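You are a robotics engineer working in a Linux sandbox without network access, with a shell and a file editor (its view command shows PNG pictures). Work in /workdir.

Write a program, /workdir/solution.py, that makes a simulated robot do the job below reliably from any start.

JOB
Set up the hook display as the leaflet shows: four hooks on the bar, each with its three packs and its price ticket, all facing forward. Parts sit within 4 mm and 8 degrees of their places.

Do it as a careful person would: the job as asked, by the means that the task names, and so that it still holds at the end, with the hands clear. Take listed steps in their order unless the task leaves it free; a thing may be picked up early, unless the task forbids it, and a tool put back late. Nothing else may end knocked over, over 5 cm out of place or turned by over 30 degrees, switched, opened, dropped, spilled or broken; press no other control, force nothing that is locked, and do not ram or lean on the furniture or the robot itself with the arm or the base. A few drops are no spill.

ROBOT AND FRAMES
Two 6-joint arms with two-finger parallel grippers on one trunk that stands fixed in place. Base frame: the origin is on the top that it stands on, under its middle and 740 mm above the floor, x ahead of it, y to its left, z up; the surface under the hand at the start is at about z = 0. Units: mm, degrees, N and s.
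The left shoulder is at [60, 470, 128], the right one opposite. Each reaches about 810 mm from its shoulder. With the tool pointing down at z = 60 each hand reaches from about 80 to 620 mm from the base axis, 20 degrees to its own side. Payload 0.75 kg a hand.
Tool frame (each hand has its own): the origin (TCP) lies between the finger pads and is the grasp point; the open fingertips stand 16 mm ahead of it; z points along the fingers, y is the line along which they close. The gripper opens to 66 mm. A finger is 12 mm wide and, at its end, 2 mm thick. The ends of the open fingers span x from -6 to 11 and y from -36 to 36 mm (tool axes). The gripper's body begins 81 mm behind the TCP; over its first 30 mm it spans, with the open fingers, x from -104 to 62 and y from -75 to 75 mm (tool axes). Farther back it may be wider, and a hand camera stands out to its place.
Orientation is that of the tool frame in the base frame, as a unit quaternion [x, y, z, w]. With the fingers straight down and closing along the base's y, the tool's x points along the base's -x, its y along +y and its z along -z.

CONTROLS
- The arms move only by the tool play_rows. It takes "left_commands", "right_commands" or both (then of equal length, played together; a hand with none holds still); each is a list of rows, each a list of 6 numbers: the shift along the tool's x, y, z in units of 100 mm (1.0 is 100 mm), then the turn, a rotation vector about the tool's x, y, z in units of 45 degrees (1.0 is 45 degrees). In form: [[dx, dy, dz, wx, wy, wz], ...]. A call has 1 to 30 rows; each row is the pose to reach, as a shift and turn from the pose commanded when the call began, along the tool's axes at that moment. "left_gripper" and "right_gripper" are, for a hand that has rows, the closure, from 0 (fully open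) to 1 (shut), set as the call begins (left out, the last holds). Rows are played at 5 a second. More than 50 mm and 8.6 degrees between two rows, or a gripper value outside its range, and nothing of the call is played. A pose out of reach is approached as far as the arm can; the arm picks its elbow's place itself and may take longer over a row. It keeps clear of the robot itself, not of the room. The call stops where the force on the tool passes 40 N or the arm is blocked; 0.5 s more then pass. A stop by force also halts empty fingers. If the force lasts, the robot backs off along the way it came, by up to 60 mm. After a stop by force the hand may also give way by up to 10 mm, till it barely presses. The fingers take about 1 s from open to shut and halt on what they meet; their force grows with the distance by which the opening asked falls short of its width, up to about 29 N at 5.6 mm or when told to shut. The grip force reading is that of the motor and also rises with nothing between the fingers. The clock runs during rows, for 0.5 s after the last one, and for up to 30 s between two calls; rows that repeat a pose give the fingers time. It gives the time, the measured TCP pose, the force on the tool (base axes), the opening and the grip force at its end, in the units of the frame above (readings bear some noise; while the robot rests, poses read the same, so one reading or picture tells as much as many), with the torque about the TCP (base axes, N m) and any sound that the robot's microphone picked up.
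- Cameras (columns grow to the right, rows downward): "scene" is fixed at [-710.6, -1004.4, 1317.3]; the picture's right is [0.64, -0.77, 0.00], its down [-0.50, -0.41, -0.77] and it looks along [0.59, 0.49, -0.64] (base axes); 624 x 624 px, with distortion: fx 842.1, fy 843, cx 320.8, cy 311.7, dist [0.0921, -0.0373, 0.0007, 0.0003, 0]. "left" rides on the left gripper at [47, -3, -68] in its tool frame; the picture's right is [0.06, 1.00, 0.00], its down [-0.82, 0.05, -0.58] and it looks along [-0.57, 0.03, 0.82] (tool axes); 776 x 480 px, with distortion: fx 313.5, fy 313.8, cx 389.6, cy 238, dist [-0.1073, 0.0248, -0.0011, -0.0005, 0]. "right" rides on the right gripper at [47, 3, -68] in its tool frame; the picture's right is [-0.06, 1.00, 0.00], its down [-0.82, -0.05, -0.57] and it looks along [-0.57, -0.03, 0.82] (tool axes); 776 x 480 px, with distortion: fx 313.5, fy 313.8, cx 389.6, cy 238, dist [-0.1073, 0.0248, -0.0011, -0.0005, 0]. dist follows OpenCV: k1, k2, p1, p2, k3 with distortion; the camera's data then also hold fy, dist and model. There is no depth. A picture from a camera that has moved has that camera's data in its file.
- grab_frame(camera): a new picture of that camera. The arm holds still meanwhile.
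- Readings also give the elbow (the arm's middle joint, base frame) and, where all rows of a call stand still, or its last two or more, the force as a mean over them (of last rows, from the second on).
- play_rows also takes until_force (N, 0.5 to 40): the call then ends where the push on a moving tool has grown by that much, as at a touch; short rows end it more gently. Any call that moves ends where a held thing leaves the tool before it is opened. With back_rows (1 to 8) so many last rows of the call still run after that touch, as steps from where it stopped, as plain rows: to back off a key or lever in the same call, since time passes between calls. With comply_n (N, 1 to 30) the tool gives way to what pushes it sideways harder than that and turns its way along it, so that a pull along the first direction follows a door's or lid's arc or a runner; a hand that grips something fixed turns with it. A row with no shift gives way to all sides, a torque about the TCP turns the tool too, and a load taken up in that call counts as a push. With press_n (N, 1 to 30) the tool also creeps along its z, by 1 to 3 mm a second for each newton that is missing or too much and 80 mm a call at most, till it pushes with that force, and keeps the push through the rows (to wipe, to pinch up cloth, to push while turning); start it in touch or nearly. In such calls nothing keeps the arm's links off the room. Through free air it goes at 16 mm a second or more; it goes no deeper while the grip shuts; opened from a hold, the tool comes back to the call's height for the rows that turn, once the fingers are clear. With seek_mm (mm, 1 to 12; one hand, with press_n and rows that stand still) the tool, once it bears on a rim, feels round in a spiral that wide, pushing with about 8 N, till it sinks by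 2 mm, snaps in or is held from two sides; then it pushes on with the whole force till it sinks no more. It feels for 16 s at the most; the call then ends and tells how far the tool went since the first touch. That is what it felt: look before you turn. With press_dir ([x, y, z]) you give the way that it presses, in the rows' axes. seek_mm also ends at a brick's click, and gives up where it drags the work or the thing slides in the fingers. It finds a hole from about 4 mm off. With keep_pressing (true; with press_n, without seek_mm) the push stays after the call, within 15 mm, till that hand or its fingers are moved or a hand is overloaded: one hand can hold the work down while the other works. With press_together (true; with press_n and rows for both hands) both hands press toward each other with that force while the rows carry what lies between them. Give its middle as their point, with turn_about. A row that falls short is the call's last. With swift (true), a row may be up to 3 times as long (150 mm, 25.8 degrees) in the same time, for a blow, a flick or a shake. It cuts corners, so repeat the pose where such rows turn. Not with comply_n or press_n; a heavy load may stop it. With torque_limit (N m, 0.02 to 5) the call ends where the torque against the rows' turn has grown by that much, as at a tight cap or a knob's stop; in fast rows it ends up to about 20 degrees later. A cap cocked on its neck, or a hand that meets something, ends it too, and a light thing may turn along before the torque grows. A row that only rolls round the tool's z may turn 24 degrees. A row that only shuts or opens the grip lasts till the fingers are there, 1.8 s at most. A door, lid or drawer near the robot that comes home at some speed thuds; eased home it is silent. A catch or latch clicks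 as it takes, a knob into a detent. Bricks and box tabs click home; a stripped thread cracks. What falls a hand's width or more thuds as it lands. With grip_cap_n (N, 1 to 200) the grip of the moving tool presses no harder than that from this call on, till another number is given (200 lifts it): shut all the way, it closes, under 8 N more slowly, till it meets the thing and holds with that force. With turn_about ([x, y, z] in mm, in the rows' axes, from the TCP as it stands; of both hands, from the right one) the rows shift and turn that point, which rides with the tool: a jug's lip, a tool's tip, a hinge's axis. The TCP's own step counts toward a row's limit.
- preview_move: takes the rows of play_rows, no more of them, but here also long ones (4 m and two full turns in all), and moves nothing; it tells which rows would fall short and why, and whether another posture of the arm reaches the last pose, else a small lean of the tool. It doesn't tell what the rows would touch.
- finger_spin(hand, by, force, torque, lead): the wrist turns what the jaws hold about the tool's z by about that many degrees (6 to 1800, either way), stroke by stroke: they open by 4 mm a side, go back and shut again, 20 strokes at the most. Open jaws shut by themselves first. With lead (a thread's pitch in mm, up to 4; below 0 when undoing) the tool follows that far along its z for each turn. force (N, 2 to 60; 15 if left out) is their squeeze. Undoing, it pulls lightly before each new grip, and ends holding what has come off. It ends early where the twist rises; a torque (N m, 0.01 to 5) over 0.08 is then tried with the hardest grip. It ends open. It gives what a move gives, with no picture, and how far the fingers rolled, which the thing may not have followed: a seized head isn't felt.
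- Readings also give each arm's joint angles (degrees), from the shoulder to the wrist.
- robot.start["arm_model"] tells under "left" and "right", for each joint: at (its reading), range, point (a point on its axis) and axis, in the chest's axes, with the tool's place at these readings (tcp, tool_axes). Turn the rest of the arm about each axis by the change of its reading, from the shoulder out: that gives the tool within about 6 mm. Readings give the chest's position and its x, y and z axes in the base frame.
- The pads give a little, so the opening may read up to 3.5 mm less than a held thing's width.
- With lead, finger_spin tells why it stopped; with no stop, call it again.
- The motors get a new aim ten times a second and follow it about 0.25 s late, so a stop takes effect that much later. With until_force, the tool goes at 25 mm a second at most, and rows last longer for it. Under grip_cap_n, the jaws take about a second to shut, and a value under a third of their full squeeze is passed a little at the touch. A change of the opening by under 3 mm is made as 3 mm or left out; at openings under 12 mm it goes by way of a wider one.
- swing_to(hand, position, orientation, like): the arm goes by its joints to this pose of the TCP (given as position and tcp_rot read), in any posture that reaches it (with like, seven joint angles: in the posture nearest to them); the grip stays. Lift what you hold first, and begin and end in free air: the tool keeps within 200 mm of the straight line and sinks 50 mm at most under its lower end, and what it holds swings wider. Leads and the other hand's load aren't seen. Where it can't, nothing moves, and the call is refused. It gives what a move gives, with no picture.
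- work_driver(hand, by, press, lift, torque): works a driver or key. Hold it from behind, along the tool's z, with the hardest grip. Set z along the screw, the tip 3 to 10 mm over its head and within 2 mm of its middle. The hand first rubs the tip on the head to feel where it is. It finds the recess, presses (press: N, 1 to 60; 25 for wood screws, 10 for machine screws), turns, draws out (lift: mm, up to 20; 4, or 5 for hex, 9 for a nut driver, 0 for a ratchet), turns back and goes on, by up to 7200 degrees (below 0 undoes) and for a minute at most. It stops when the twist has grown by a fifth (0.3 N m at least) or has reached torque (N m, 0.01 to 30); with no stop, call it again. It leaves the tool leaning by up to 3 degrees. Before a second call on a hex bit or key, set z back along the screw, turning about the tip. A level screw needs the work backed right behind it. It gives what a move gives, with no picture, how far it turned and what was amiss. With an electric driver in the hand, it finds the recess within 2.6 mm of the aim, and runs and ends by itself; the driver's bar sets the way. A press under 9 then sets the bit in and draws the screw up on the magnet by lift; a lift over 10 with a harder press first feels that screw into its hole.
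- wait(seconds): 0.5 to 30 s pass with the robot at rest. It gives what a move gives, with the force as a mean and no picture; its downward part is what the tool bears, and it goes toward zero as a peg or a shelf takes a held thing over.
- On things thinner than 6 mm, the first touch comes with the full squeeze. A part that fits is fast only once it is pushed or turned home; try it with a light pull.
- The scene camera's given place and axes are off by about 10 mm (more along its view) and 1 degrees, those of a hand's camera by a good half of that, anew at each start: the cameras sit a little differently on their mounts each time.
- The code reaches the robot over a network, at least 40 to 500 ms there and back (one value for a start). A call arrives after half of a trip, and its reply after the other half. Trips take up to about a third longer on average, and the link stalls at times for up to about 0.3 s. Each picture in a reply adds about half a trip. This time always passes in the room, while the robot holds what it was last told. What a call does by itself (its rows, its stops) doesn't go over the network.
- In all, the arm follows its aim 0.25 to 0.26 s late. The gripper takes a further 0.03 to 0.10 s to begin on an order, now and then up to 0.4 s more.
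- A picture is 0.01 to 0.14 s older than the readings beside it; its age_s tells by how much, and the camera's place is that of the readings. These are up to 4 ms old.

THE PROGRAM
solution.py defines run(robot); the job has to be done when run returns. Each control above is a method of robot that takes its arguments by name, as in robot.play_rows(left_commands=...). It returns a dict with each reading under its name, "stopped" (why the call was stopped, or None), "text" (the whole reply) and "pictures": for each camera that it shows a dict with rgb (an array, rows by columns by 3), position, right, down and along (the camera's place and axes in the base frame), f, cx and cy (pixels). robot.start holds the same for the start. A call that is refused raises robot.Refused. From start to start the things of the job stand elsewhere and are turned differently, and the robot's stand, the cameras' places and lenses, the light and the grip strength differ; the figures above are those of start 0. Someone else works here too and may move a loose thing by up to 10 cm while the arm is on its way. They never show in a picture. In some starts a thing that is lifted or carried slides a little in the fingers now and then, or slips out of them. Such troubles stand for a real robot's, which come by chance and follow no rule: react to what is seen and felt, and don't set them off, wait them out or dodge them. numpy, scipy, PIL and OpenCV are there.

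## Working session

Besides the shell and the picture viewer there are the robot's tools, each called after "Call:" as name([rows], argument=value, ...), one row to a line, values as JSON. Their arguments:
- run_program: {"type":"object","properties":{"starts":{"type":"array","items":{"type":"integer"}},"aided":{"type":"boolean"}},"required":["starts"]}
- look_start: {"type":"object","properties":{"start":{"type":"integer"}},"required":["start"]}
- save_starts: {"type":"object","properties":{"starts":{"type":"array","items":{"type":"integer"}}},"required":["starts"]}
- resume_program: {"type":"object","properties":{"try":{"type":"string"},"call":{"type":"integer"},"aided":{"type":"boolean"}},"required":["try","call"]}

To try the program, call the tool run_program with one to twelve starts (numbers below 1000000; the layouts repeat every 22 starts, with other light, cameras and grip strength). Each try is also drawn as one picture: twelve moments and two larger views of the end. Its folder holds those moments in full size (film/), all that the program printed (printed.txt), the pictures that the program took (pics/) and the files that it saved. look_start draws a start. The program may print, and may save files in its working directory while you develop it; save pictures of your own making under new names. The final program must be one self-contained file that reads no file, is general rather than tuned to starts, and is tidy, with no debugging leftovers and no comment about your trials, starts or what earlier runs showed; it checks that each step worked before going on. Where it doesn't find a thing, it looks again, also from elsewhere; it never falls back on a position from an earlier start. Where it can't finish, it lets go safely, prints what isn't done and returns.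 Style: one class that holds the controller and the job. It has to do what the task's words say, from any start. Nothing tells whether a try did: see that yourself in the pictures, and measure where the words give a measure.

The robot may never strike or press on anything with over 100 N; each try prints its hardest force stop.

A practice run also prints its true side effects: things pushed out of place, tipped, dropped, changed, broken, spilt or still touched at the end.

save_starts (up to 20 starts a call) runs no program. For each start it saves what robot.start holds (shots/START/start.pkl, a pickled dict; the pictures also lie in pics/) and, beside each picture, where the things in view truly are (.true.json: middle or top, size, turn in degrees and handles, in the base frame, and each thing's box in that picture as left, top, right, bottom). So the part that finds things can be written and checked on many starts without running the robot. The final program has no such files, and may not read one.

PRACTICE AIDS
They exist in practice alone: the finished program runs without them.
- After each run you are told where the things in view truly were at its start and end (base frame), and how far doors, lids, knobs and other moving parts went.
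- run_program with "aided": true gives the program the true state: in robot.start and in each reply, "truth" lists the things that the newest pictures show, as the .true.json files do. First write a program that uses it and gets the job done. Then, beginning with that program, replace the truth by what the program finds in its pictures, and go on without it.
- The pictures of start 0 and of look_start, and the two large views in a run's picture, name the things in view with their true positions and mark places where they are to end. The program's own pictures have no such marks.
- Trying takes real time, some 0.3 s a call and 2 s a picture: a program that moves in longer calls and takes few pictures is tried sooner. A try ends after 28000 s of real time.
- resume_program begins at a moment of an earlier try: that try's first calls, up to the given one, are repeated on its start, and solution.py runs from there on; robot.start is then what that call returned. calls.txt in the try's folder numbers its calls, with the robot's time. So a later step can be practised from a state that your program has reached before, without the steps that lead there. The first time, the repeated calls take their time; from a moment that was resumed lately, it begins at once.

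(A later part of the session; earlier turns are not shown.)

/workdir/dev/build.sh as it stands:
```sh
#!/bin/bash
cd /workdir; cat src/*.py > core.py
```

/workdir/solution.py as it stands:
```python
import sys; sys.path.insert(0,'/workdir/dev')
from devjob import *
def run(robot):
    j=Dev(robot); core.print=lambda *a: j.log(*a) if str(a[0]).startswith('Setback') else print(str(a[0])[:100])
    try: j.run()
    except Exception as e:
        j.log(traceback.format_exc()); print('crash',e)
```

```bash
cd /workdir && cat src/d_bench.py
```

```text
# ---------------------------------------------------------------------------------------- bench

class Bench:
    """What the pictures have shown of the table and all that stands on it."""

    def __init__(self, origin, arms, dice):
        self.origin, self.arms, self.dice = origin, arms, dice
        self.stand = Body(STAND, pose(origin))
        self.fixtures, self.leeway = {}, {}
        for name, (shape, offset, leeway) in FIXTURES.items():
            self.fixtures[name] = Body(shape, pose(origin + offset))
            self.leeway[name] = np.array([leeway, leeway, 0.5, 0.1, 0.1, leeway / 5])
        self.fixed = [self.stand, *self.fixtures.values(), Body(WALL, pose(origin)), Body(MAST, np.eye(4))]
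        self.fixed += [Body(SOCKET, pose(arm.shoulder * [1, 1, 0])) for arm in arms]
        self.bounds = [Body(NEIGHBOURS, pose(origin))] + [Body(SELF_GUARD, body.pose) for body in self.fixed[-2:]]
        self.display = Body(DISPLAY, pose(origin))
        self.middle = X * (origin[0] - 215)  # where both hands reach well
        self.steps = display_slots(origin)
        self.slots = [slot for step in self.steps for slot in step]
        self.parts = []
        self.corners = TABLE + origin[:2]
        cells = np.mgrid[tuple(slice(low + 20, high, 25) for low, high in self.corners.T)].reshape(2, -1).T
        cells = np.c_[cells, np.full(len(cells), 20)]
        for body in self.fixed:
            cells = cells[body.shape.distance(apply(inverse(body.pose), cells)) > 3]
        self.cells, self.unseen = cells, np.ones(len(cells))

    @staticmethod
    def find_stand(view, wrist):
        """The stand's origin, or None. Its lean in the picture is put down to a turn of the wrist."""
        found = []
        for x, y in itertools.product(range(350, 501, 50), range(-160, 161, 40)):
            stand = Body(STAND, pose((x, y, 0))).loosen([18, 18, 14, 3, 3, 3])
            share = hunt(view, stand, [stand], tries=1)
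            found.append((share * min(view.support(stand)[1] / 350, 1), stand.pose))
            if found[-1][0] > 0.8:
                break
        share, at = max(found, key=lambda entry: entry[0])
        return (wrist + (at[:3, 3] - wrist) @ at[:3, :3]) * [1, 1, 0] if share > 0.55 else None

    def missing(self):
        """The kinds of which too few parts are known for sure."""
        return [kind for kind, count in COUNTS.items() if sum(p.kind is kind and p.trusted for p in self.parts) < count]

    def loose(self):
        return [part for part in self.parts if not part.placed]

    def covered(self, slot):
        """Whether a part hangs on a slot's hook, or a pack in front of its pack."""
        return any(other.filled and (other.hook is slot or other.hook and other.kind is slot.kind
                                     and other.place[0] < slot.place[0]) for other in self.slots)

    def is_open(self, slot):
        """Whether a slot is empty and can be filled."""
        return not slot.filled and (slot.hook is None or slot.hook.filled and not self.covered(slot))

    def astray(self):
        """The slots whose parts should be set right, first those that make room for the others."""
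        slots = [slot for slot in self.slots if slot.filled and slot.adjustments < 3 and slot.astray(self.covered(slot))]
        return sorted(slots, key=lambda slot: np.sign(slot.error()[0]) * slot.nominal[0, 3])

    def doubt_all(self):
        """Has every part looked at once more."""
        for part in self.parts:
            part.doubt_left, part.looks = 0.26, 2

    def things(self, *without):
        """All bodies but the arms, what they hold, and those named."""
        without += tuple(arm.load for arm in self.arms)
        return [body for body in self.fixed + self.parts if body not in without]

    def obstacles(self, *without):
        """The same, and the spaces that a hand has to stay out of."""
        return self.things(*without) + self.bounds

    def lasting(self, part):
        """The obstacles, other than a part, that cannot be cleared away."""
        return [body for body in self.obstacles(part) if body not in self.parts or body.slot or body.kind.name == 'ticket']

    def on_table(self, points):
        return ((points[..., :2] > self.corners[0] + 5) & (points[..., :2] < self.corners[1] - 5)).all(-1)

    def forget(self, part):
        self.parts.remove(part)
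        if part.slot:
            part.slot.part = None
        distance = np.linalg.norm((self.cells - part.middle)[:, :2], axis=1)
        self.unseen = np.maximum(self.unseen, np.exp(-(distance / (150 if part.trusted else 50)) ** 2))

    def study(self, view, arm):
        """Learns from a picture where the camera and the things are."""
        bodies = self.things()
        for other in self.arms:
            bodies += other.bodies()[-2:] if other is arm else other.bodies()
        self.locate(view, arm, bodies)
        if view.located:
            self.locate_fixtures(view, bodies)
        for other in self.arms:
            if other is not arm and other.load:
                self.watch(view, other)
        for part in sorted(self.parts, key=lambda p: np.linalg.norm(p.middle - view.eye)):
            if part in bodies and not self.review(view, part, bodies):
                self.forget(part)
                bodies.remove(part)
        if self.missing():
            puzzling = self.discover(view, bodies)
            self.unseen *= 1 - self.coverage(view, self.cells, bodies) * np.where(
                view.read(puzzling, view.project(self.cells)[0]), 0.5, 0.97)
        missing = self.missing()
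        self.parts = [part for part in self.parts if part.trusted or part.kind in missing]
        if not missing:
            self.unseen[:] = 0.02

    def find_in_hand(self, view, arm):
        """Measures how the load sits between the fingers, where it may have turned or slid down.
        A ticket that is held by its faces shows only its edge, and so only how its plane lies."""
        own = copy.copy(view)
        own.pose = arm.mount
        bodies = [Body(body.shape, inverse(arm.tool) @ body.pose) for body in self.things()]
        part, grip, best, found = copy.copy(arm.load), arm.grip, 0.4, None
        part.pivot = apply(grip.tool, FINGERTIP - 6 * Z)
        searches = [(0, [2, 0.7, 2, 1.5, 3, 1.5]), (0, [4, 1, 6, 3, 10, 3]), (0, [7, 2, 10, 10, 25, 10])]
        searches += [(slide, [3, 1, 5, 2, 6, 2]) for slide in (12, 22, 32, 42)]
        if part.kind.name == 'ticket' and grip.width < 6:
            searches = [(0, [0.01, 0.5, 0.01, 1, 0.01, 1])]
        for level, (slide, spread) in enumerate(searches):
            for share in (0, 1, 0.5) if grip.hold else (0,):
                if level < 2 or best < 0.75:
                    part.pose = shifted(inverse(between(grip.tool, grip.other, share)), arm.tool[2, :3] * -slide)
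                    hunt(own, part.loosen(spread), [part], bodies)
                    share, match = self.judge(own, part, bodies)
                    if share > 0.1 and match - 0.04 * min(level, 2) > best:
                        best, found = match - 0.04 * min(level, 2), part.pose
        if found is not None:
            part.pose = found
            self.read_print(own, part, bodies)
            grip.tool, arm.load.front, arm.load.seen = inverse(part.pose), part.front, view.number

    def watch(self, view, arm):
        """Measures an arm's load, which may have swung round in the fingers, in a picture that the other hand took."""
        part, bodies = arm.load, self.things() + arm.bodies()[1:]
        before, across, best = part.pose, abs(arm.tool[:3, 1]), 0.58
        slop = 0.5 if view.located and arm.view.located else 3
        if self.judge(view, part, bodies)[0] < 0.3:
            return
        for size, swing in [(1.5, 0)] + [(7, swing) for swing in (0, 25, -25, 50, -50, 75, -75, 100, -100)]:
            spread = np.r_[size * np.sqrt(1 - across ** 2) + slop, 1.5 * size * across + 0.7 + slop / 2]
            trial = copy.copy(part)
            trial.pose = nudged(before, np.r_[0, 0, 0, arm.tool[:3, 1] * swing], apply(arm.tool, FINGERTIP))
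            hunt(view, trial.loosen(spread), [trial], bodies)
            share, match = self.judge(view, trial, bodies)
            if share > 0.25 and match - 0.05 * bool(swing) > best:
                best, part.pose, part.seen = match, trial.pose, view.number
                arm.grip.tool = inverse(part.pose) @ arm.tool
            if best > 0.72:
                break

    def locate(self, view, arm, bodies):
        """Finds the camera's true pose from the stand, if enough of that is in sight."""
        marks = [self.stand] + [self.fixtures[name] for name in ('rail', 'rack') if self.leeway[name][:2].max() < 2]
        if sum(view.support(mark, bodies)[1] for mark in marks) < 70:
            return
        slopes = arm.error_slopes(arm.read)
        spread = np.hypot(1.5 * np.sqrt(np.diag(slopes @ arm.errors.doubt @ slopes.T)), [1.5] * 3 + [0.3] * 3)
        view.pivot = inverse(arm.mount)[:3, 3]
        view.loosen(spread)
        support = hunt(view, view, marks, bodies, tries=2)
        stray = np.linalg.norm(difference(view.pose, view.anchor, view.pivot) / spread)
        view.located = support > 0.55 and stray < 5
        if view.located:
            arm.calibrate(view.pose @ inverse(arm.mount), view.doubt)
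        else:
            view.pose = view.anchor
        view.spread = None

    def locate_fixtures(self, view, bodies):
        """Narrows down where the rail, the ticket rack and the leaflet stand."""
        for name, body in self.fixtures.items():
            leeway, before = self.leeway[name], body.pose
            if leeway[:2].max() > 1.5 and view.support(body, bodies)[1] > 90:
                if hunt(view, body.loosen(leeway), [body], bodies) > 0.7:
                    blur = np.sqrt(np.diag(view.doubt))[:3].max() * np.array([1, 1, 0, 0, 0, 0.2])
                    self.leeway[name] = np.minimum(leeway, 3 * np.sqrt(np.diag(body.doubt)) + blur + 0.3)
                else:
                    body.pose = before
                body.spread = None

    @staticmethod
    def coverage(view, points, bodies):
        """How well a view shows each point: 1 near and in plain sight, 0 hidden."""
        pixels, depth = view.project(points)
        seen = (depth > 40) & (abs(pixels - view.centre) < view.centre * [0.85, 0.88]).all(1)
        worth = np.clip((700 - np.linalg.norm(points - view.eye, axis=1)) / 250, 0, 1) * seen
        seen = worth > 0
        worth[seen] *= ~view.hidden(points[seen], bodies)
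        return worth

    @staticmethod
    def judge(view, part, bodies):
        """The share of a part that is in sight, and how well (0 to 1) the picture bears it out.
        One that is known to be there may have lost its colour in a sheen."""
        kind = part.kind
        facing, seen, pixels = view.sees(part, kind.skin, kind.normals, bodies)
        if seen.sum() < 8:
            return 0.0, 0.0
        points, found = view.agreement(part, bodies)
        support = found.sum() / max(len(found), 1)
        if kind.colour:
            paint = view.read((view.tint if kind.name == 'pack' else view.paint)[kind.colour], pixels)
            expected = np.where(kind.printed & (kind.name == 'pack'), 0.7, 1)
            painted = max(paint[which].sum() / (expected[which].sum() + 0.5) for which in (seen, seen & ~kind.printed))
            strictly = min(support + 0.1, painted + (0.05 if kind.name == 'pack' else 0.45), (support + min(painted, 1)) / 2 + 0.05)
            support = max(strictly, support - 0.2) if part.trusted else strictly
        else:
            head = found[apply(inverse(part.pose), points)[:, 0] > -PLATE - 1]
            support = min(support, (head.sum() + 3) / (len(head) + 3) + 0.15)
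        return seen.sum() / facing.sum() * min(len(found) / 25, 1), support

    def review(self, view, part, bodies):
        """Follows a known part in a new picture. False if it is not there any more."""
        distance = np.linalg.norm(part.middle - view.eye)
        if distance > 650 or view.project(part.middle)[1] < 0:
            return True
        share, _ = self.judge(view, part, bodies)
        if share < (0.08 if distance < 220 and part.nearest == np.inf else 0.3):
            return True
        before, results = part.pose, []
        if part.slot:
            rest = part.slot.rest() @ (HALF_TURN if before[0, 0] < 0 else np.eye(4))
            anchors = [(shifted(rest, (before - rest)[:3, 3] * (part.kind.play[:3] > 1.5)), part.kind.play)]
        else:
            anchors = [(rest, np.array([4, 4, 1.2, 1, 1, 3.5])) for rest in self.rests_near(part)]
        if not anchors or part.slot:
            anchors.append((before, np.array([3, 3, 3, 4, 4, 4])))
        for widely, (anchor, spread) in itertools.product((False, True), anchors):
            if results and max(results)[0] > (0.6 if part.slot else 0.7 if widely else 1):
                break
            part.pose = anchor
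            if not widely:
                fit([view], [part.loosen(spread)], bodies, (min(3 + 900 / distance, 9), 4, 2, 2))
            elif share > 0.45 and distance < 500:
                hunt(view, part.loosen(1.7 * spread), [part], bodies)
            else:
                break
            share, match = self.judge(view, part, bodies)
            results.append((match - 0.05 * widely - 0.06 * (anchor is before), len(results), share, match, part.pose))
        share, match, found = max(results)[2:]
        part.pose, part.spread = before, None
        range_ = distance / max(share, 0.1)
        if match > 0.55:
            if range_ < 1.3 * part.nearest + 60:
                part.pose, part.nearest = found, range_
                part.pose = view.surfaced(part) if part.kind.name == 'ticket' else found
            if part.front < 1 or not part.placed:
                self.read_print(view, part, bodies)
            part.seen = view.number
            part.doubt_left *= 1 - 0.85 * np.clip((match - 0.5) * 4, 0, 1) * np.clip((750 - range_) / 350, 0, 1)
            if part.placed and view.located and range_ < 550:
                part.slot.record(found)
        if not part.trusted and part.slot is None:
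            return match > 0.6 or share < 0.6 or range_ > 1.2 * part.nearest
        if match > 0.4 or share < 0.75 or distance > 450:
            return True
        if part.slot and part.trusted:
            part.question()
            return True
        return False

    def floor(self, point):
        """The shift from the table up to what lies under a point."""
        rack = self.fixtures['rack']
        return pose(RACK.high * Z * (abs(apply(inverse(rack.pose), point)) < RACK.high)[:2].all())

    def sockets(self):
        return [self.fixtures['rack'].pose @ pose(place) for place in RACK_SOCKETS]

    def rests_near(self, part):
        """The poses that look much like that of a part and in which it would rest on the table or in the rack."""
        ticket = part.kind.name == 'ticket'
        likenesses = [part.pose] + [part.pose @ HEADSTAND] * ticket
        found = [at for socket in self.sockets() for at in (socket, socket @ HALF_TURN)
                 if ticket and any(np.linalg.norm(difference(at, like)) < 14 for like in likenesses)]
        if found:
            return found
        twins = (np.eye(4), HALF_TURN)[:2 if part.kind.colour else 1]
        for like, rest, twin in itertools.product(likenesses, part.kind.rests, twins):
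            rest = self.floor(part.middle) @ rest @ twin
            if angle(rest[2, :3], like[2, :3]) < 13 and abs(rest[2, 3] - like[2, 3]) < 10:
                spin = like[:3, :3] @ rest[:3, :3].T
                at = pose(rotation=turn(Z * bearing(spin[:2, 0] + spin[1::-1, 1] * [1, -1]))) @ rest
                at = shifted(at, difference(like, at, part.shape.middle)[:3] * [1, 1, 0])
                if not any(np.allclose(at, other) for other in found):
                    found.append(at)
        return found

    @staticmethod
    def read_print(view, part, bodies):
        """Tells a part's coloured front from its pale back, and turns its pose round if need be.
        A sheen can make the front pale, and a like part close by can colour the back."""
        kind = part.kind
        if kind.colour is None or any(gap(part.shape, part.pose, body.shape, body.pose, 6) < 6
                                      for body in bodies if body.shape is part.shape and body is not part):
            return
        face = kind.skin[kind.printed]
        inner = kind.printed & ((kind.skin > face.min(0) + 5) & (kind.skin < face.max(0) - 5))[:, 1:].all(1)
        _, seen, pixels = view.sees(part, kind.skin[inner], kind.normals[inner], bodies, 0.05)
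        if seen.sum() > 15:
            paint, even = (view.tint, 0.25) if kind.name == 'pack' else (view.paint, 0.12)
            painted = np.clip(view.read(paint[kind.colour], pixels[seen]).mean() / even - 1, -0.5, 1)
            narrow, wide = sorted(cv2.minAreaRect(pixels[seen].astype(np.float32))[1])
            part.front -= kind.normals[inner][seen][0, 0] * painted * np.clip((narrow - 3) * wide / 600, 0, 2)
        if part.front < 0:
            part.pose, part.front = part.pose @ HALF_TURN, -part.front

    def discover(self, view, bodies):
        """Looks for the missing parts. Returns a mask of what stays unexplained."""
        grid = np.stack(np.meshgrid(*map(np.arange, view.size)), -1)[::4, ::4]
        riders = view.silhouette([(shape, view.pose @ at) for shape, at in view.riders], 5)
        puzzling = np.zeros(view.valid.shape, bool)

        def over_table(level):
            points = view.on_level(grid, level)
            near = self.on_table(points) & (np.linalg.norm(points - view.eye, axis=-1) < 680)
            return cv2.resize(near.astype(np.uint8), tuple(view.size)) > 0

        def covered(which, grow):
            return view.silhouette([(b.shape, b.pose) for b in which], grow)

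        self.try_seats(view, bodies)
        for colour in COLOURS:
            kinds = [kind for kind in self.missing() if kind.colour == colour]
            if kinds:
                twins = [b for b in bodies if isinstance(b, Part) and b.kind.colour == colour]
                mask = (view.paint[colour] & over_table(40) & ~riders & ~covered(twins, 5)
                        & ~covered([self.fixtures['leaflet']], 3))
                puzzling |= self.explain(view, mask, kinds, bodies)
        if HOOKS in self.missing():
            paint = cv2.dilate(np.any(list(view.paint.values()), 0).astype(np.uint8), np.ones((9, 9))) > 0
            mask = ((view.gradients(view.smooth)[2] > 0.45) & view.valid & over_table(0) & ~riders & ~paint
                    & ~covered(bodies, 6))
            puzzling |= self.explain(view, mask, [HOOKS], bodies)
        return cv2.dilate(puzzling.astype(np.uint8), np.ones((15, 15))) > 0

    def admit(self, view, part, bodies):
        share, _ = self.judge(view, part, bodies)
        part.nearest, part.seen = np.linalg.norm(part.middle - view.eye) / share, view.number
        self.read_print(view, part, bodies)
        part.pose = view.surfaced(part)
        self.parts.append(part)
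        bodies.append(part)

    def try_seats(self, view, bodies):
        """Looks for missing parts in the sockets of the rack and in the empty slots."""
        tickets = list(TICKETS.values())
        seats = [(at, tickets, None) for at in self.sockets()]
        for slot in self.slots:
            if slot.part is None and (slot.hook is None or slot.hook.filled):
                seats += [(shifted(slot.rest(), X * by), tickets if slot.kind in tickets else [slot.kind], slot)
                          for by in ((0, -7, 7, -14) if slot.kind.name == 'pack' else (0,))]
        for at, kinds, slot in seats:
            for kind in (kind for kind in kinds if kind in self.missing()):
                part = Part(kind, at)
                if np.linalg.norm(part.middle - view.eye) > 520 or self.judge(view, part, bodies)[0] < 0.6 or \
                        any(np.linalg.norm(part.middle - other.middle) < 15 for other in self.parts):
                    break
                fit([view], [part.loosen([2.5, 2.5, 1, 1, 2, 1.5])], bodies, (6, 4, 2, 2))
                part.spread = None
                if self.judge(view, part, bodies)[1] > 0.68:
                    part.front = 0.5 if slot else 3
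                    if slot:
                        part.leave(slot)
                    self.admit(view, part, bodies)

    def explain(self, view, mask, kinds, bodies):
        """Adds the parts that account for the blobs of a mask. Returns the blobs that are left."""
        count, labels = cv2.connectedComponents(cv2.dilate(mask.astype(np.uint8), np.ones((7, 7))))
        sizes = np.bincount(labels[mask], minlength=count)
        left = np.zeros_like(mask)
        for label in np.argsort(-sizes)[:6]:
            for _ in range(3):
                blob = mask & (labels == label)
                pixels = np.argwhere(blob)[:, ::-1]
                if len(pixels) < 50:
                    break
                scale = (view.on_level(pixels.mean(0), 30) - view.eye) @ view.pose[:3, 2] / view.f
                if len(pixels) * scale ** 2 < 170 if kinds[0].colour else np.ptp(pixels, axis=0).max() * scale < 25:
                    break
                part = self.identify(view, mask, pixels, kinds, bodies)
                if part is None:
                    left |= blob
                    break
                self.admit(view, part, bodies)
                mask = mask & ~view.silhouette([(part.shape, part.pose)], 5)
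        return left

    def identify(self, view, mask, pixels, kinds, bodies):
        """The part that best accounts for some pixels of a mask, or None. It is first taken to rest
        in its usual way, then in another, and at last to lean on something."""
        paint = cv2.GaussianBlur(mask.astype(np.float32), (0, 0), 2)
        near = np.linalg.norm(view.on_level(pixels.mean(0), 30) - view.eye) < 430
        tumbled = Rotation.random(400, rng=self.dice).as_matrix()
        room, floor, found = Room(self.things()), self.floor(view.on_level(pixels.mean(0), RACK.high[2])), []
        for stage, count in enumerate((3000, 6000, 12000)[:2 + near]):
            for kind in kinds:
                rests = kind.rests[(kind.rests[:, 2, :3] @ kind.rests[0, 2, :3] > 0.9) == (stage == 0)]
                if stage == 2:
                    rests = np.array([grounded(kind.shape, rotation) for rotation in tumbled])
                if not len(rests):
                    continue
                guesses = view.guesses(kind, pixels, floor @ rests, paint if kind.colour else None, self.dice, count)
                for at in guesses[:3 + stage]:
                    part = Part(kind, at).loosen([6, 6, 2, 2, 3, 10] if stage < 2 else [10] * 6)
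                    fit([view], [part], bodies, (5, 3, 2, 2))
                    part.spread = None
                    share, match = self.judge(view, part, bodies)
                    outline = view.silhouette([(part.shape, part.pose)], 3)
                    accounted = (mask & outline).sum() / min(len(pixels), outline.sum() * (0.4 if kind.colour else 0.3) + 1)
                    gaps = [distance for distance, body in room.gaps([(part.shape, part.pose)], 6) if body]
                    if (share > (0.55, 0.75, 0.8)[stage] and match > (0.64, 0.68, 0.72)[stage] and accounted > 0.5
                            and self.on_table(part.middle) and min(gaps, default=0) > -7 and (gaps or stage < 2)
                            and all(np.linalg.norm(part.pose[:3, 3] - other.pose[:3, 3]) > 20 for other in self.parts)):
                        found.append((match + 0.3 * (mask & outline).sum() / len(pixels) - 0.04 * stage, match, part))
            if found and max(match for _, match, _ in found) > 0.8:
                break
        return max(found, key=lambda entry: entry[0])[2] if found else None
```

```bash
cd /workdir && dev/build.sh && (time timeout 500 python dev/dry.py 0 2>&1 | tail -8)
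```

```text
    if __name__=='__main__': dry(int(sys.argv[1]))
                             ~~~^^^^^^^^^^^^^^^^^^
  File "/workdir/dev/dry.py", line 37, in dry
    s=Dry.load(state(L)); s.robot=replay.Fake(); s.rows=s.nl=s.nm=s.worst=0; s.lines=[]; s.L=L
  File "/workdir/dev/devjob.py", line 76, in load
    if isinstance(data,str): gains_of(data.split('/')[-3])
                                      ~~~~~~~~~~~~~~~^^^^
IndexError: list index out of range
real	0m1.213s
user	0m1.019s
sys	0m0.136s
```

```bash
cd /workdir && cat dev/dry.py && sed -i "s|if isinstance(data,str): gains_of(data.split('/')\[-3\])|if isinstance(data,str) and 'runs/' in data: gains_of(data.split('/')[-3])|" dev/devjob.py && (time timeout 500 python dev/dry.py 0 2>&1 | tail -8)
```

```text
# dry.py layout [-v]: planner dry run on a surveyed state (no pictures, perfect motion)
from devjob import *
import replay,glob
class Dry(Dev):
    def log(s,*a):
        s.lines.append(f'[c{time.process_time():.0f}] '+' '.join(map(str,a)))
        if '-v' in sys.argv: print(s.lines[-1],flush=True)
    def save(s,n): pass
    def survey(s): pass
    def play(s,arm,poses,**o): return {}
    def follow(s,arm,path,touching=False):
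        arm.read=arm.frames(path[-1])[5]; s.rows+=len(path)+5
        if arm.load: arm.load.pose=arm.tool@inverse(arm.grip.tool)
    def set_fingers(s,arm,w,squeeze=200): arm.width=w or s.cur.least+1; s.rows+=8
    def look(s,arm):
        for p in s.bench.parts: p.seen=arm.view.number
        s.nl+=1
        return arm.view
    def take(s,arm,part,grip): s.cur=grip; Job.take(s,arm,part,grip)
    def next_move(s,slots):
        open(f'tmp/dry_last{s.L}.pkl','wb').write(s.state())
        m=Dev.next_move(s,slots)
        if m is None: raise SystemExit
        s.nm+=1; s.worst=max(s.worst,m.cost)
        if s.nm>48: raise SystemExit
        return m
    def grasp(s,arm,part,grip,outside): s.cur=grip; Job.grasp(s,arm,part,grip,outside)
    put=Job.put; settle=Job.settle; carry=Job.carry; lower=Job.lower
def state(L):
    f=glob.glob(f'runs/01[34]_start{L+22}/st/surveyed.pkl')
    if f: return f[0]
    f=f'tmp/L{L}.pkl'
    if not os.path.exists(f):
        j=replay.replay(f'011_start{L}'); del j.photograph; open(f,'wb').write(j.state())
    return f
def dry(L):
    s=Dry.load(state(L)); s.robot=replay.Fake(); s.rows=s.nl=s.nm=s.worst=0; s.lines=[]; s.L=L
    s.bench.steps=display_slots(s.bench.origin); s.bench.slots=sum(s.bench.steps,[])
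    try: s.work()
    except SystemExit: pass
    open(f'tmp/dry{L}.txt','w').write('\n'.join(s.lines))
    print(L,'moves',s.nm,'rows',s.rows,'looks',s.nl,'cpu %.0f'%time.process_time(),'undone',[x.name for x in s.bench.slots if not x.filled][:3],'parts',len(s.bench.parts))
if __name__=='__main__': dry(int(sys.argv[1]))
0 moves 29 rows 4658 looks 183 cpu 45 undone [] parts 20
real	0m45.699s
user	0m44.966s
sys	0m0.107s
```

```bash
cd /workdir && dev/build.sh && cp core.py solution.py && python -c "import solution" && head -60 solution.py
```

```text
"""Sets up the hook display: four hooks on the bar, three packs on each, and the price tickets.

Units are mm, degrees and N. A pose is a 4 x 4 matrix. The frame of every part is the one it has
on the finished display: x away from the robot, y to the left, z up.
"""
import collections
import copy
import functools
import itertools
import math

import cv2
import numpy as np
from scipy.sparse.csgraph import dijkstra
from scipy.spatial.transform import Rotation

X, Y, Z = np.eye(3)
JOINT_AXES = np.array([Z, Y, Y, Z, Y, Z])


# ---------------------------------------------------------------------------------------- poses

def unit(v):
    return v / (np.linalg.norm(v, axis=-1, keepdims=True) + 1e-12)


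def turn(vector):
    """Rotation matrix of a rotation vector in degrees."""
    return cv2.Rodrigues(np.radians(np.asarray(vector, float)))[0]


def turn_of(matrix):
    """Rotation vector of a rotation matrix, in degrees."""
    return Rotation.from_matrix(matrix[:3, :3]).as_rotvec(degrees=True)


def pose(place=(0, 0, 0), rotation=None):
    out = np.eye(4)
    out[:3, 3] = place
    if rotation is not None:
        out[:3, :3] = rotation
    return out


def inverse(p):
    return pose(-p[:3, :3].T @ p[:3, 3], p[:3, :3].T)


def apply(p, points):
    return np.asarray(points, float) @ p[:3, :3].T + p[:3, 3]


def shifted(p, by):
    return pose(p[:3, 3] + by, p[:3, :3])


def nudged(p, step, pivot):
    """The pose shifted by step[:3] and turned by step[3:] about a pivot, all in outer axes."""
    rotation = turn(step[3:])
    return pose(rotation @ (p[:3, 3] - pivot) + pivot + step[:3], rotation @ p[:3, :3])
```

Call:
run_program(starts=[64,65])

```text
start 64: the program ran to its end; ended at 1136 s after 697 calls; force stops 0; side effects: none; picture: runs/033_start64/film.png
truly, at the start (base frame, mm): display hook middle [253.0, 239.0, 23.0], turned -40.0 degrees; green price ticket middle [412.0, -478.0, 27.0], turned -90.0 degrees; scourer pack middle [150.0, -218.0, 52.0], turned 96.0 degrees; scourer pack middle [57.0, 279.0, 52.0], turned -59.0 degrees; scourer pack middle [328.0, -394.0, 52.0], turned -69.0 degrees; display hook middle [235.0, 412.0, 23.0], turned -85.0 degrees; blue price ticket middle [412.0, -382.0, 27.0], turned -90.0 degrees; rim block pack middle [250.0, 14.0, 62.0], turned 175.0 degrees; rim block pack middle [264.0, -310.0, 62.0], turned 77.0 degrees; rim block pack middle [454.0, 400.0, 62.0], turned 175.0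 degrees; display hook middle [413.0, 269.0, 23.0], turned 58.0 degrees; red price ticket middle [468.0, -478.0, 27.0], turned -90.0 degrees; lint sheet pack middle [379.0, -595.0, 67.0], turned 176.0 degrees; lint sheet pack middle [141.0, 79.0, 67.0], turned -130.0 degrees; lint sheet pack middle [573.0, 471.0, 67.0], turned 31.0 degrees; display hook middle [638.0, 227.0, 23.0], turned 89.0 degrees
truly, at the end (base frame, mm): display hook middle [384.0, 70.0, 196.0], turned -90.0 degrees; green price ticket middle [433.0, 69.0, 232.0], turned -90.0 degrees; scourer pack middle [382.0, 70.0, 147.0], turned -90.0 degrees; scourer pack middle [411.0, 70.0, 147.0], turned -90.0 degrees; scourer pack middle [355.0, 70.0, 147.0], turned -90.0 degrees; display hook middle [384.0, -199.0, 196.0], turned -90.0 degrees; blue price ticket middle [433.0, -20.0, 232.0], turned -90.0 degrees; rim block pack middle [382.0, -20.0, 137.0], turned -90.0 degrees; rim block pack middle [410.0, -20.0, 137.0], turned -90.0 degrees; rim block pack middle [353.0, -21.0, 137.0], turned -90.0 degrees; display hook middle [384.0, -20.0, 196.0], turned -90.0 degrees; red price ticket middle [433.0, -110.0, 232.0], turned -90.0 degrees; lint sheet pack middle [410.0, -110.0, 132.0], turned -90.0 degrees; lint sheet pack middle [382.0, -110.0, 132.0], turned -90.0 degrees; lint sheet pack middle [355.0, -110.0, 132.0], turned -90.0 degrees; display hook middle [384.0, -110.0, 196.0], turned -90.0 degrees
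The display is set up.

start 65: the program ran to its end; ended at 1444 s after 719 calls; force stops 0; side effects: none; picture: runs/033_start65/film.png
truly, at the start (base frame, mm): display hook middle [320.0, 531.0, 23.0], turned 109.0 degrees; green price ticket middle [412.0, -328.0, 27.0], turned -90.0 degrees; scourer pack middle [377.0, 78.0, 52.0], turned -172.0 degrees; scourer pack middle [240.0, -391.0, 52.0], turned -152.0 degrees; display hook middle [647.0, 513.0, 23.0], turned 24.0 degrees; blue price ticket middle [412.0, -232.0, 27.0], turned -90.0 degrees; rim block pack middle [207.0, 32.0, 62.0], turned 44.0 degrees; rim block pack middle [290.0, -197.0, 62.0], turned 157.0 degrees; rim block pack middle [442.0, 532.0, 62.0], turned 150.0 degrees; display hook middle [357.0, 410.0, 23.0], turned -71.0 degrees; red price ticket middle [468.0, -328.0, 27.0], turned -90.0 degrees; lint sheet pack middle [341.0, -291.0, 67.0], turned 27.0 degrees; lint sheet pack middle [570.0, 200.0, 67.0], turned 136.0 degrees; lint sheet pack middle [203.0, 122.0, 67.0], turned -56.0 degrees; display hook middle [317.0, 652.0, 23.0], turned 145.0 degrees; yellow price ticket middle [468.0, -232.0, 27.0], turned -90.0 degrees
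truly, at the end (base frame, mm): display hook middle [384.0, 39.0, 196.0], turned -90.0 degrees; green price ticket middle [433.0, 219.0, 232.0], turned -90.0 degrees; scourer pack middle [381.0, 220.0, 147.0], turned -90.0 degrees; scourer pack middle [411.0, 220.0, 147.0], turned -90.0 degrees; scourer pack middle [352.0, 220.0, 147.0], turned -90.0 degrees; display hook middle [384.0, -50.0, 196.0], turned -90.0 degrees; blue price ticket middle [434.0, 128.0, 232.0], turned -90.0 degrees; rim block pack middle [410.0, 129.0, 137.0], turned -90.0 degrees; rim block pack middle [353.0, 129.0, 137.0], turned -90.0 degrees; rim block pack middle [382.0, 129.0, 137.0], turned -90.0 degrees; red price ticket middle [433.0, 39.0, 232.0], turned -89.0 degrees; lint sheet pack middle [381.0, 40.0, 132.0], turned -90.0 degrees; lint sheet pack middle [354.0, 39.0, 132.0], turned -90.0 degrees; lint sheet pack middle [410.0, 39.0, 132.0], turned -90.0 degrees; display hook middle [384.0, 129.0, 196.0], turned -90.0 degrees; yellow price ticket middle [434.0, -50.0, 232.0], turned -90.0 degrees
Setback: the fingers missed a yellow pack.
Setback: a yellow pack slipped out of the right hand.
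Not done: yellow pack 3.
```

View /workdir/runs/033_start65/film.png

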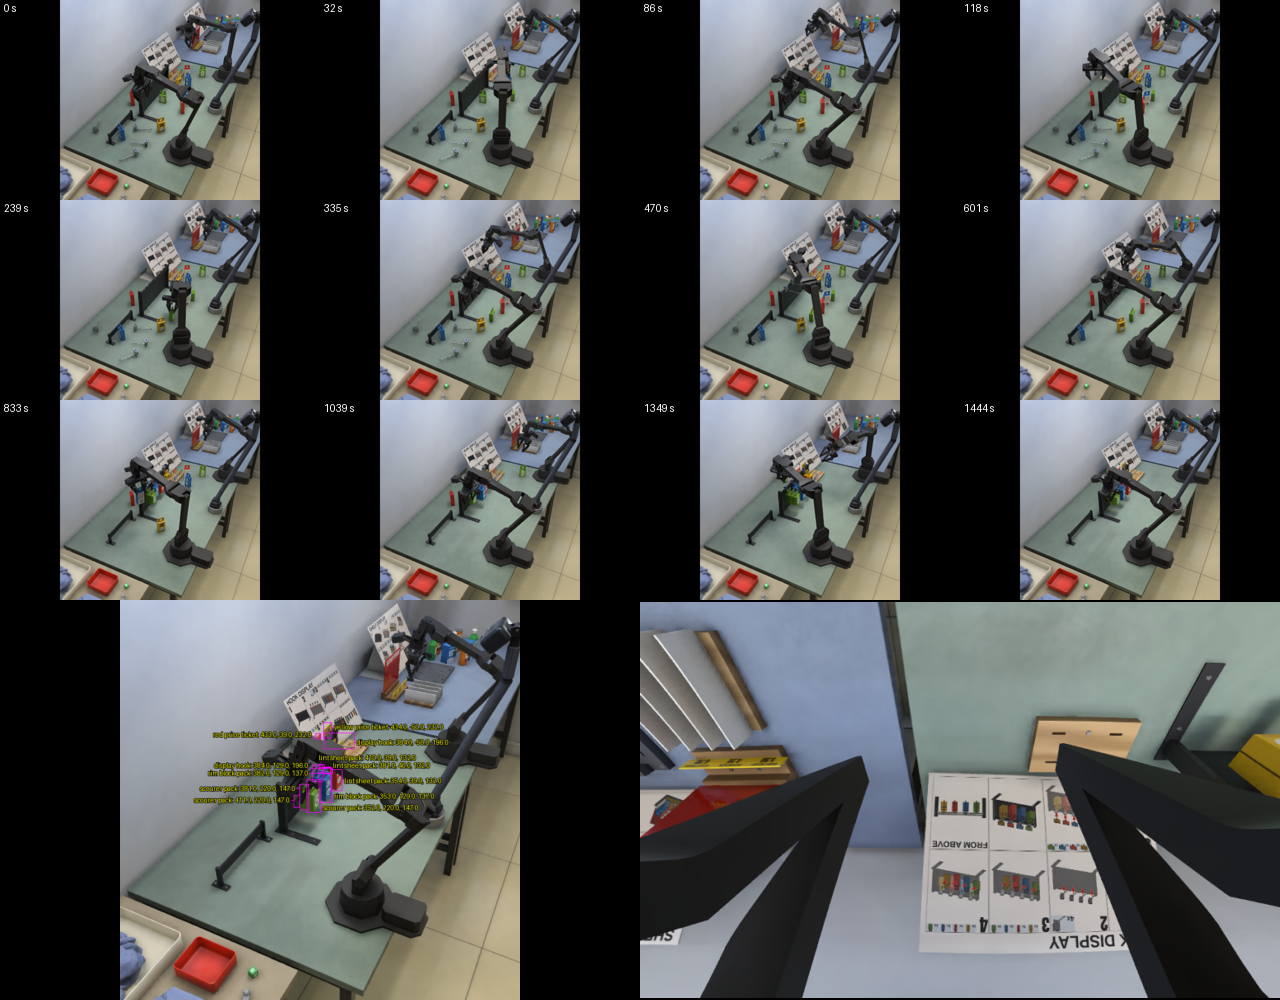

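```bash
cd /workdir && ls runs/033_start65 && ls runs/033_start65/pics | wc -l && tail -80 runs/033_start65/calls.txt | cut -c1-150
```

```text
calls.txt
film
film.png
pics
printed.txt
solution.py
422
640 1326.6 s play_rows
641 1327.8 s play_rows
642 1328.0 s grab_frame
643 1330.0 s play_rows
644 1331.2 s play_rows
645 1332.2 s play_rows
646 1333.8 s play_rows
647 1333.9 s grab_frame
648 1338.8 s play_rows
649 1341.9 s play_rows
650 1342.0 s grab_frame
651 1343.9 s play_rows
652 1348.8 s play_rows
653 1348.9 s grab_frame
654 1350.6 s play_rows
655 1350.7 s grab_frame
656 1351.2 s grab_frame
657 1352.7 s play_rows
658 1353.5 s play_rows
659 1354.9 s play_rows
660 1356.1 s play_rows
661 1357.3 s play_rows
662 1357.4 s grab_frame
663 1358.0 s grab_frame
664 1359.7 s play_rows
665 1361.3 s play_rows
666 1361.4 s grab_frame
667 1368.0 s play_rows
668 1372.7 s play_rows
669 1373.7 s play_rows
670 1373.8 s grab_frame
671 1375.3 s play_rows
672 1377.3 s play_rows
673 1377.4 s grab_frame
674 1379.3 s play_rows
675 1380.5 s play_rows
676 1381.7 s play_rows
677 1381.8 s grab_frame
678 1385.8 s play_rows
679 1385.9 s grab_frame
680 1387.5 s play_rows
681 1391.4 s play_rows
682 1391.5 s grab_frame
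683 1393.4 s play_rows
684 1394.7 s play_rows
685 1394.8 s grab_frame
686 1396.8 s play_rows
687 1398.0 s play_rows
688 1399.2 s play_rows
689 1400.8 s play_rows
690 1400.9 s grab_frame
691 1405.9 s play_rows
692 1408.8 s play_rows
693 1408.9 s grab_frame
694 1410.5 s play_rows
695 1414.8 s play_rows
696 1414.9 s grab_frame
697 1416.6 s play_rows
698 1416.7 s grab_frame
699 1417.2 s grab_frame
700 1418.8 s play_rows
701 1419.6 s play_rows
702 1420.4 s play_rows
703 1421.8 s play_rows
704 1422.8 s play_rows
705 1423.8 s play_rows
706 1425.2 s play_rows
707 1426.5 s play_rows
708 1427.8 s play_rows
709 1427.8 s grab_frame
710 1428.5 s grab_frame
711 1430.1 s play_rows
712 1431.7 s play_rows
713 1431.8 s grab_frame
714 1435.6 s play_rows
715 1437.7 s play_rows
716 1437.8 s grab_frame
717 1440.2 s play_rows
718 1440.3 s grab_frame
719 1444.2 s play_rows
```

```bash
cd /workdir && ls runs/033_start65/pics/*.png | tail -75 | tr '\n' ' ' | sed 's|runs/033_start65/pics/||g'; cat > dev/pm.py <<'E'
# pm.py run scale cols n... : montage of raw pics (by picture number)
import sys,glob,cv2,numpy as np
run,sc,cols=sys.argv[1],float(sys.argv[2]),int(sys.argv[3]); ims=[]
ns=[]
for a in sys.argv[4:]:
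    if '-' in a: p,q=a.split('-'); ns+=range(int(p),int(q)+1)
    else: ns.append(int(a))
for n in ns:
    for f in sorted(glob.glob(f'/workdir/runs/{run}/pics/{n:03d}_*.png')):
        im=cv2.resize(cv2.imread(f),None,fx=sc,fy=sc,interpolation=cv2.INTER_AREA); cv2.putText(im,f.split('/')[-1][:5],(4,16),0,.5,(0,255,255),2); ims.append(im)
while len(ims)%cols: ims.append(ims[0]*0)
cv2.imwrite('/workdir/tmp/m.jpg',np.vstack([np.hstack(ims[k:k+cols]) for k in range(0,len(ims),cols)]),[1,88])
E
```

```text
521_right.png 526_right.png 531_left.png 533_left.png 537_left.png 539_left.png 542_left.png 547_left.png 549_left.png 551_left.png 556_left.png 559_left.png 564_left.png 566_left.png 568_left.png 572_left.png 576_left.png 580_left.png 585_left.png 589_right.png 592_right.png 596_right.png 598_right.png 601_left.png 603_right.png 604_left.png 606_right.png 607_left.png 614_right.png 615_left.png 618_right.png 622_right.png 625_right.png 630_right.png 632_right.png 634_left.png 637_left.png 642_left.png 645_left.png 648_right.png 650_left.png 651_right.png 667_left.png 668_right.png 671_left.png 675_right.png 678_right.png 682_right.png 684_right.png 687_left.png 690_left.png 695_left.png 698_left.png 702_right.png 704_left.png 705_right.png 711_left.png 712_right.png 715_left.png 719_right.png 722_right.png 726_right.png 728_right.png 731_left.png 734_left.png 739_left.png 742_left.png 745_right.png 747_left.png 748_right.png 759_left.png 760_right.png 763_left.png 766_right.png 768_right.png 
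```

```bash
cd /workdir && python dev/pm.py 033_start65 0.4 5 470-600; ls runs/033_start65/pics/*.png | sed 's|runs/033_start65/pics/||g' | awk -F_ '$1>440 && $1<600' | tr '\n' ' '
```

```text
442_left.png 445_left.png 450_left.png 455_right.png 457_right.png 461_right.png 463_right.png 467_right.png 471_right.png 473_right.png 475_right.png 479_right.png 483_right.png 488_right.png 493_left.png 495_left.png 499_left.png 501_left.png 504_left.png 508_left.png 513_right.png 515_right.png 519_right.png 521_right.png 526_right.png 531_left.png 533_left.png 537_left.png 539_left.png 542_left.png 547_left.png 549_left.png 551_left.png 556_left.png 559_left.png 564_left.png 566_left.png 568_left.png 572_left.png 576_left.png 580_left.png 585_left.png 589_right.png 592_right.png 596_right.png 598_right.png 
```

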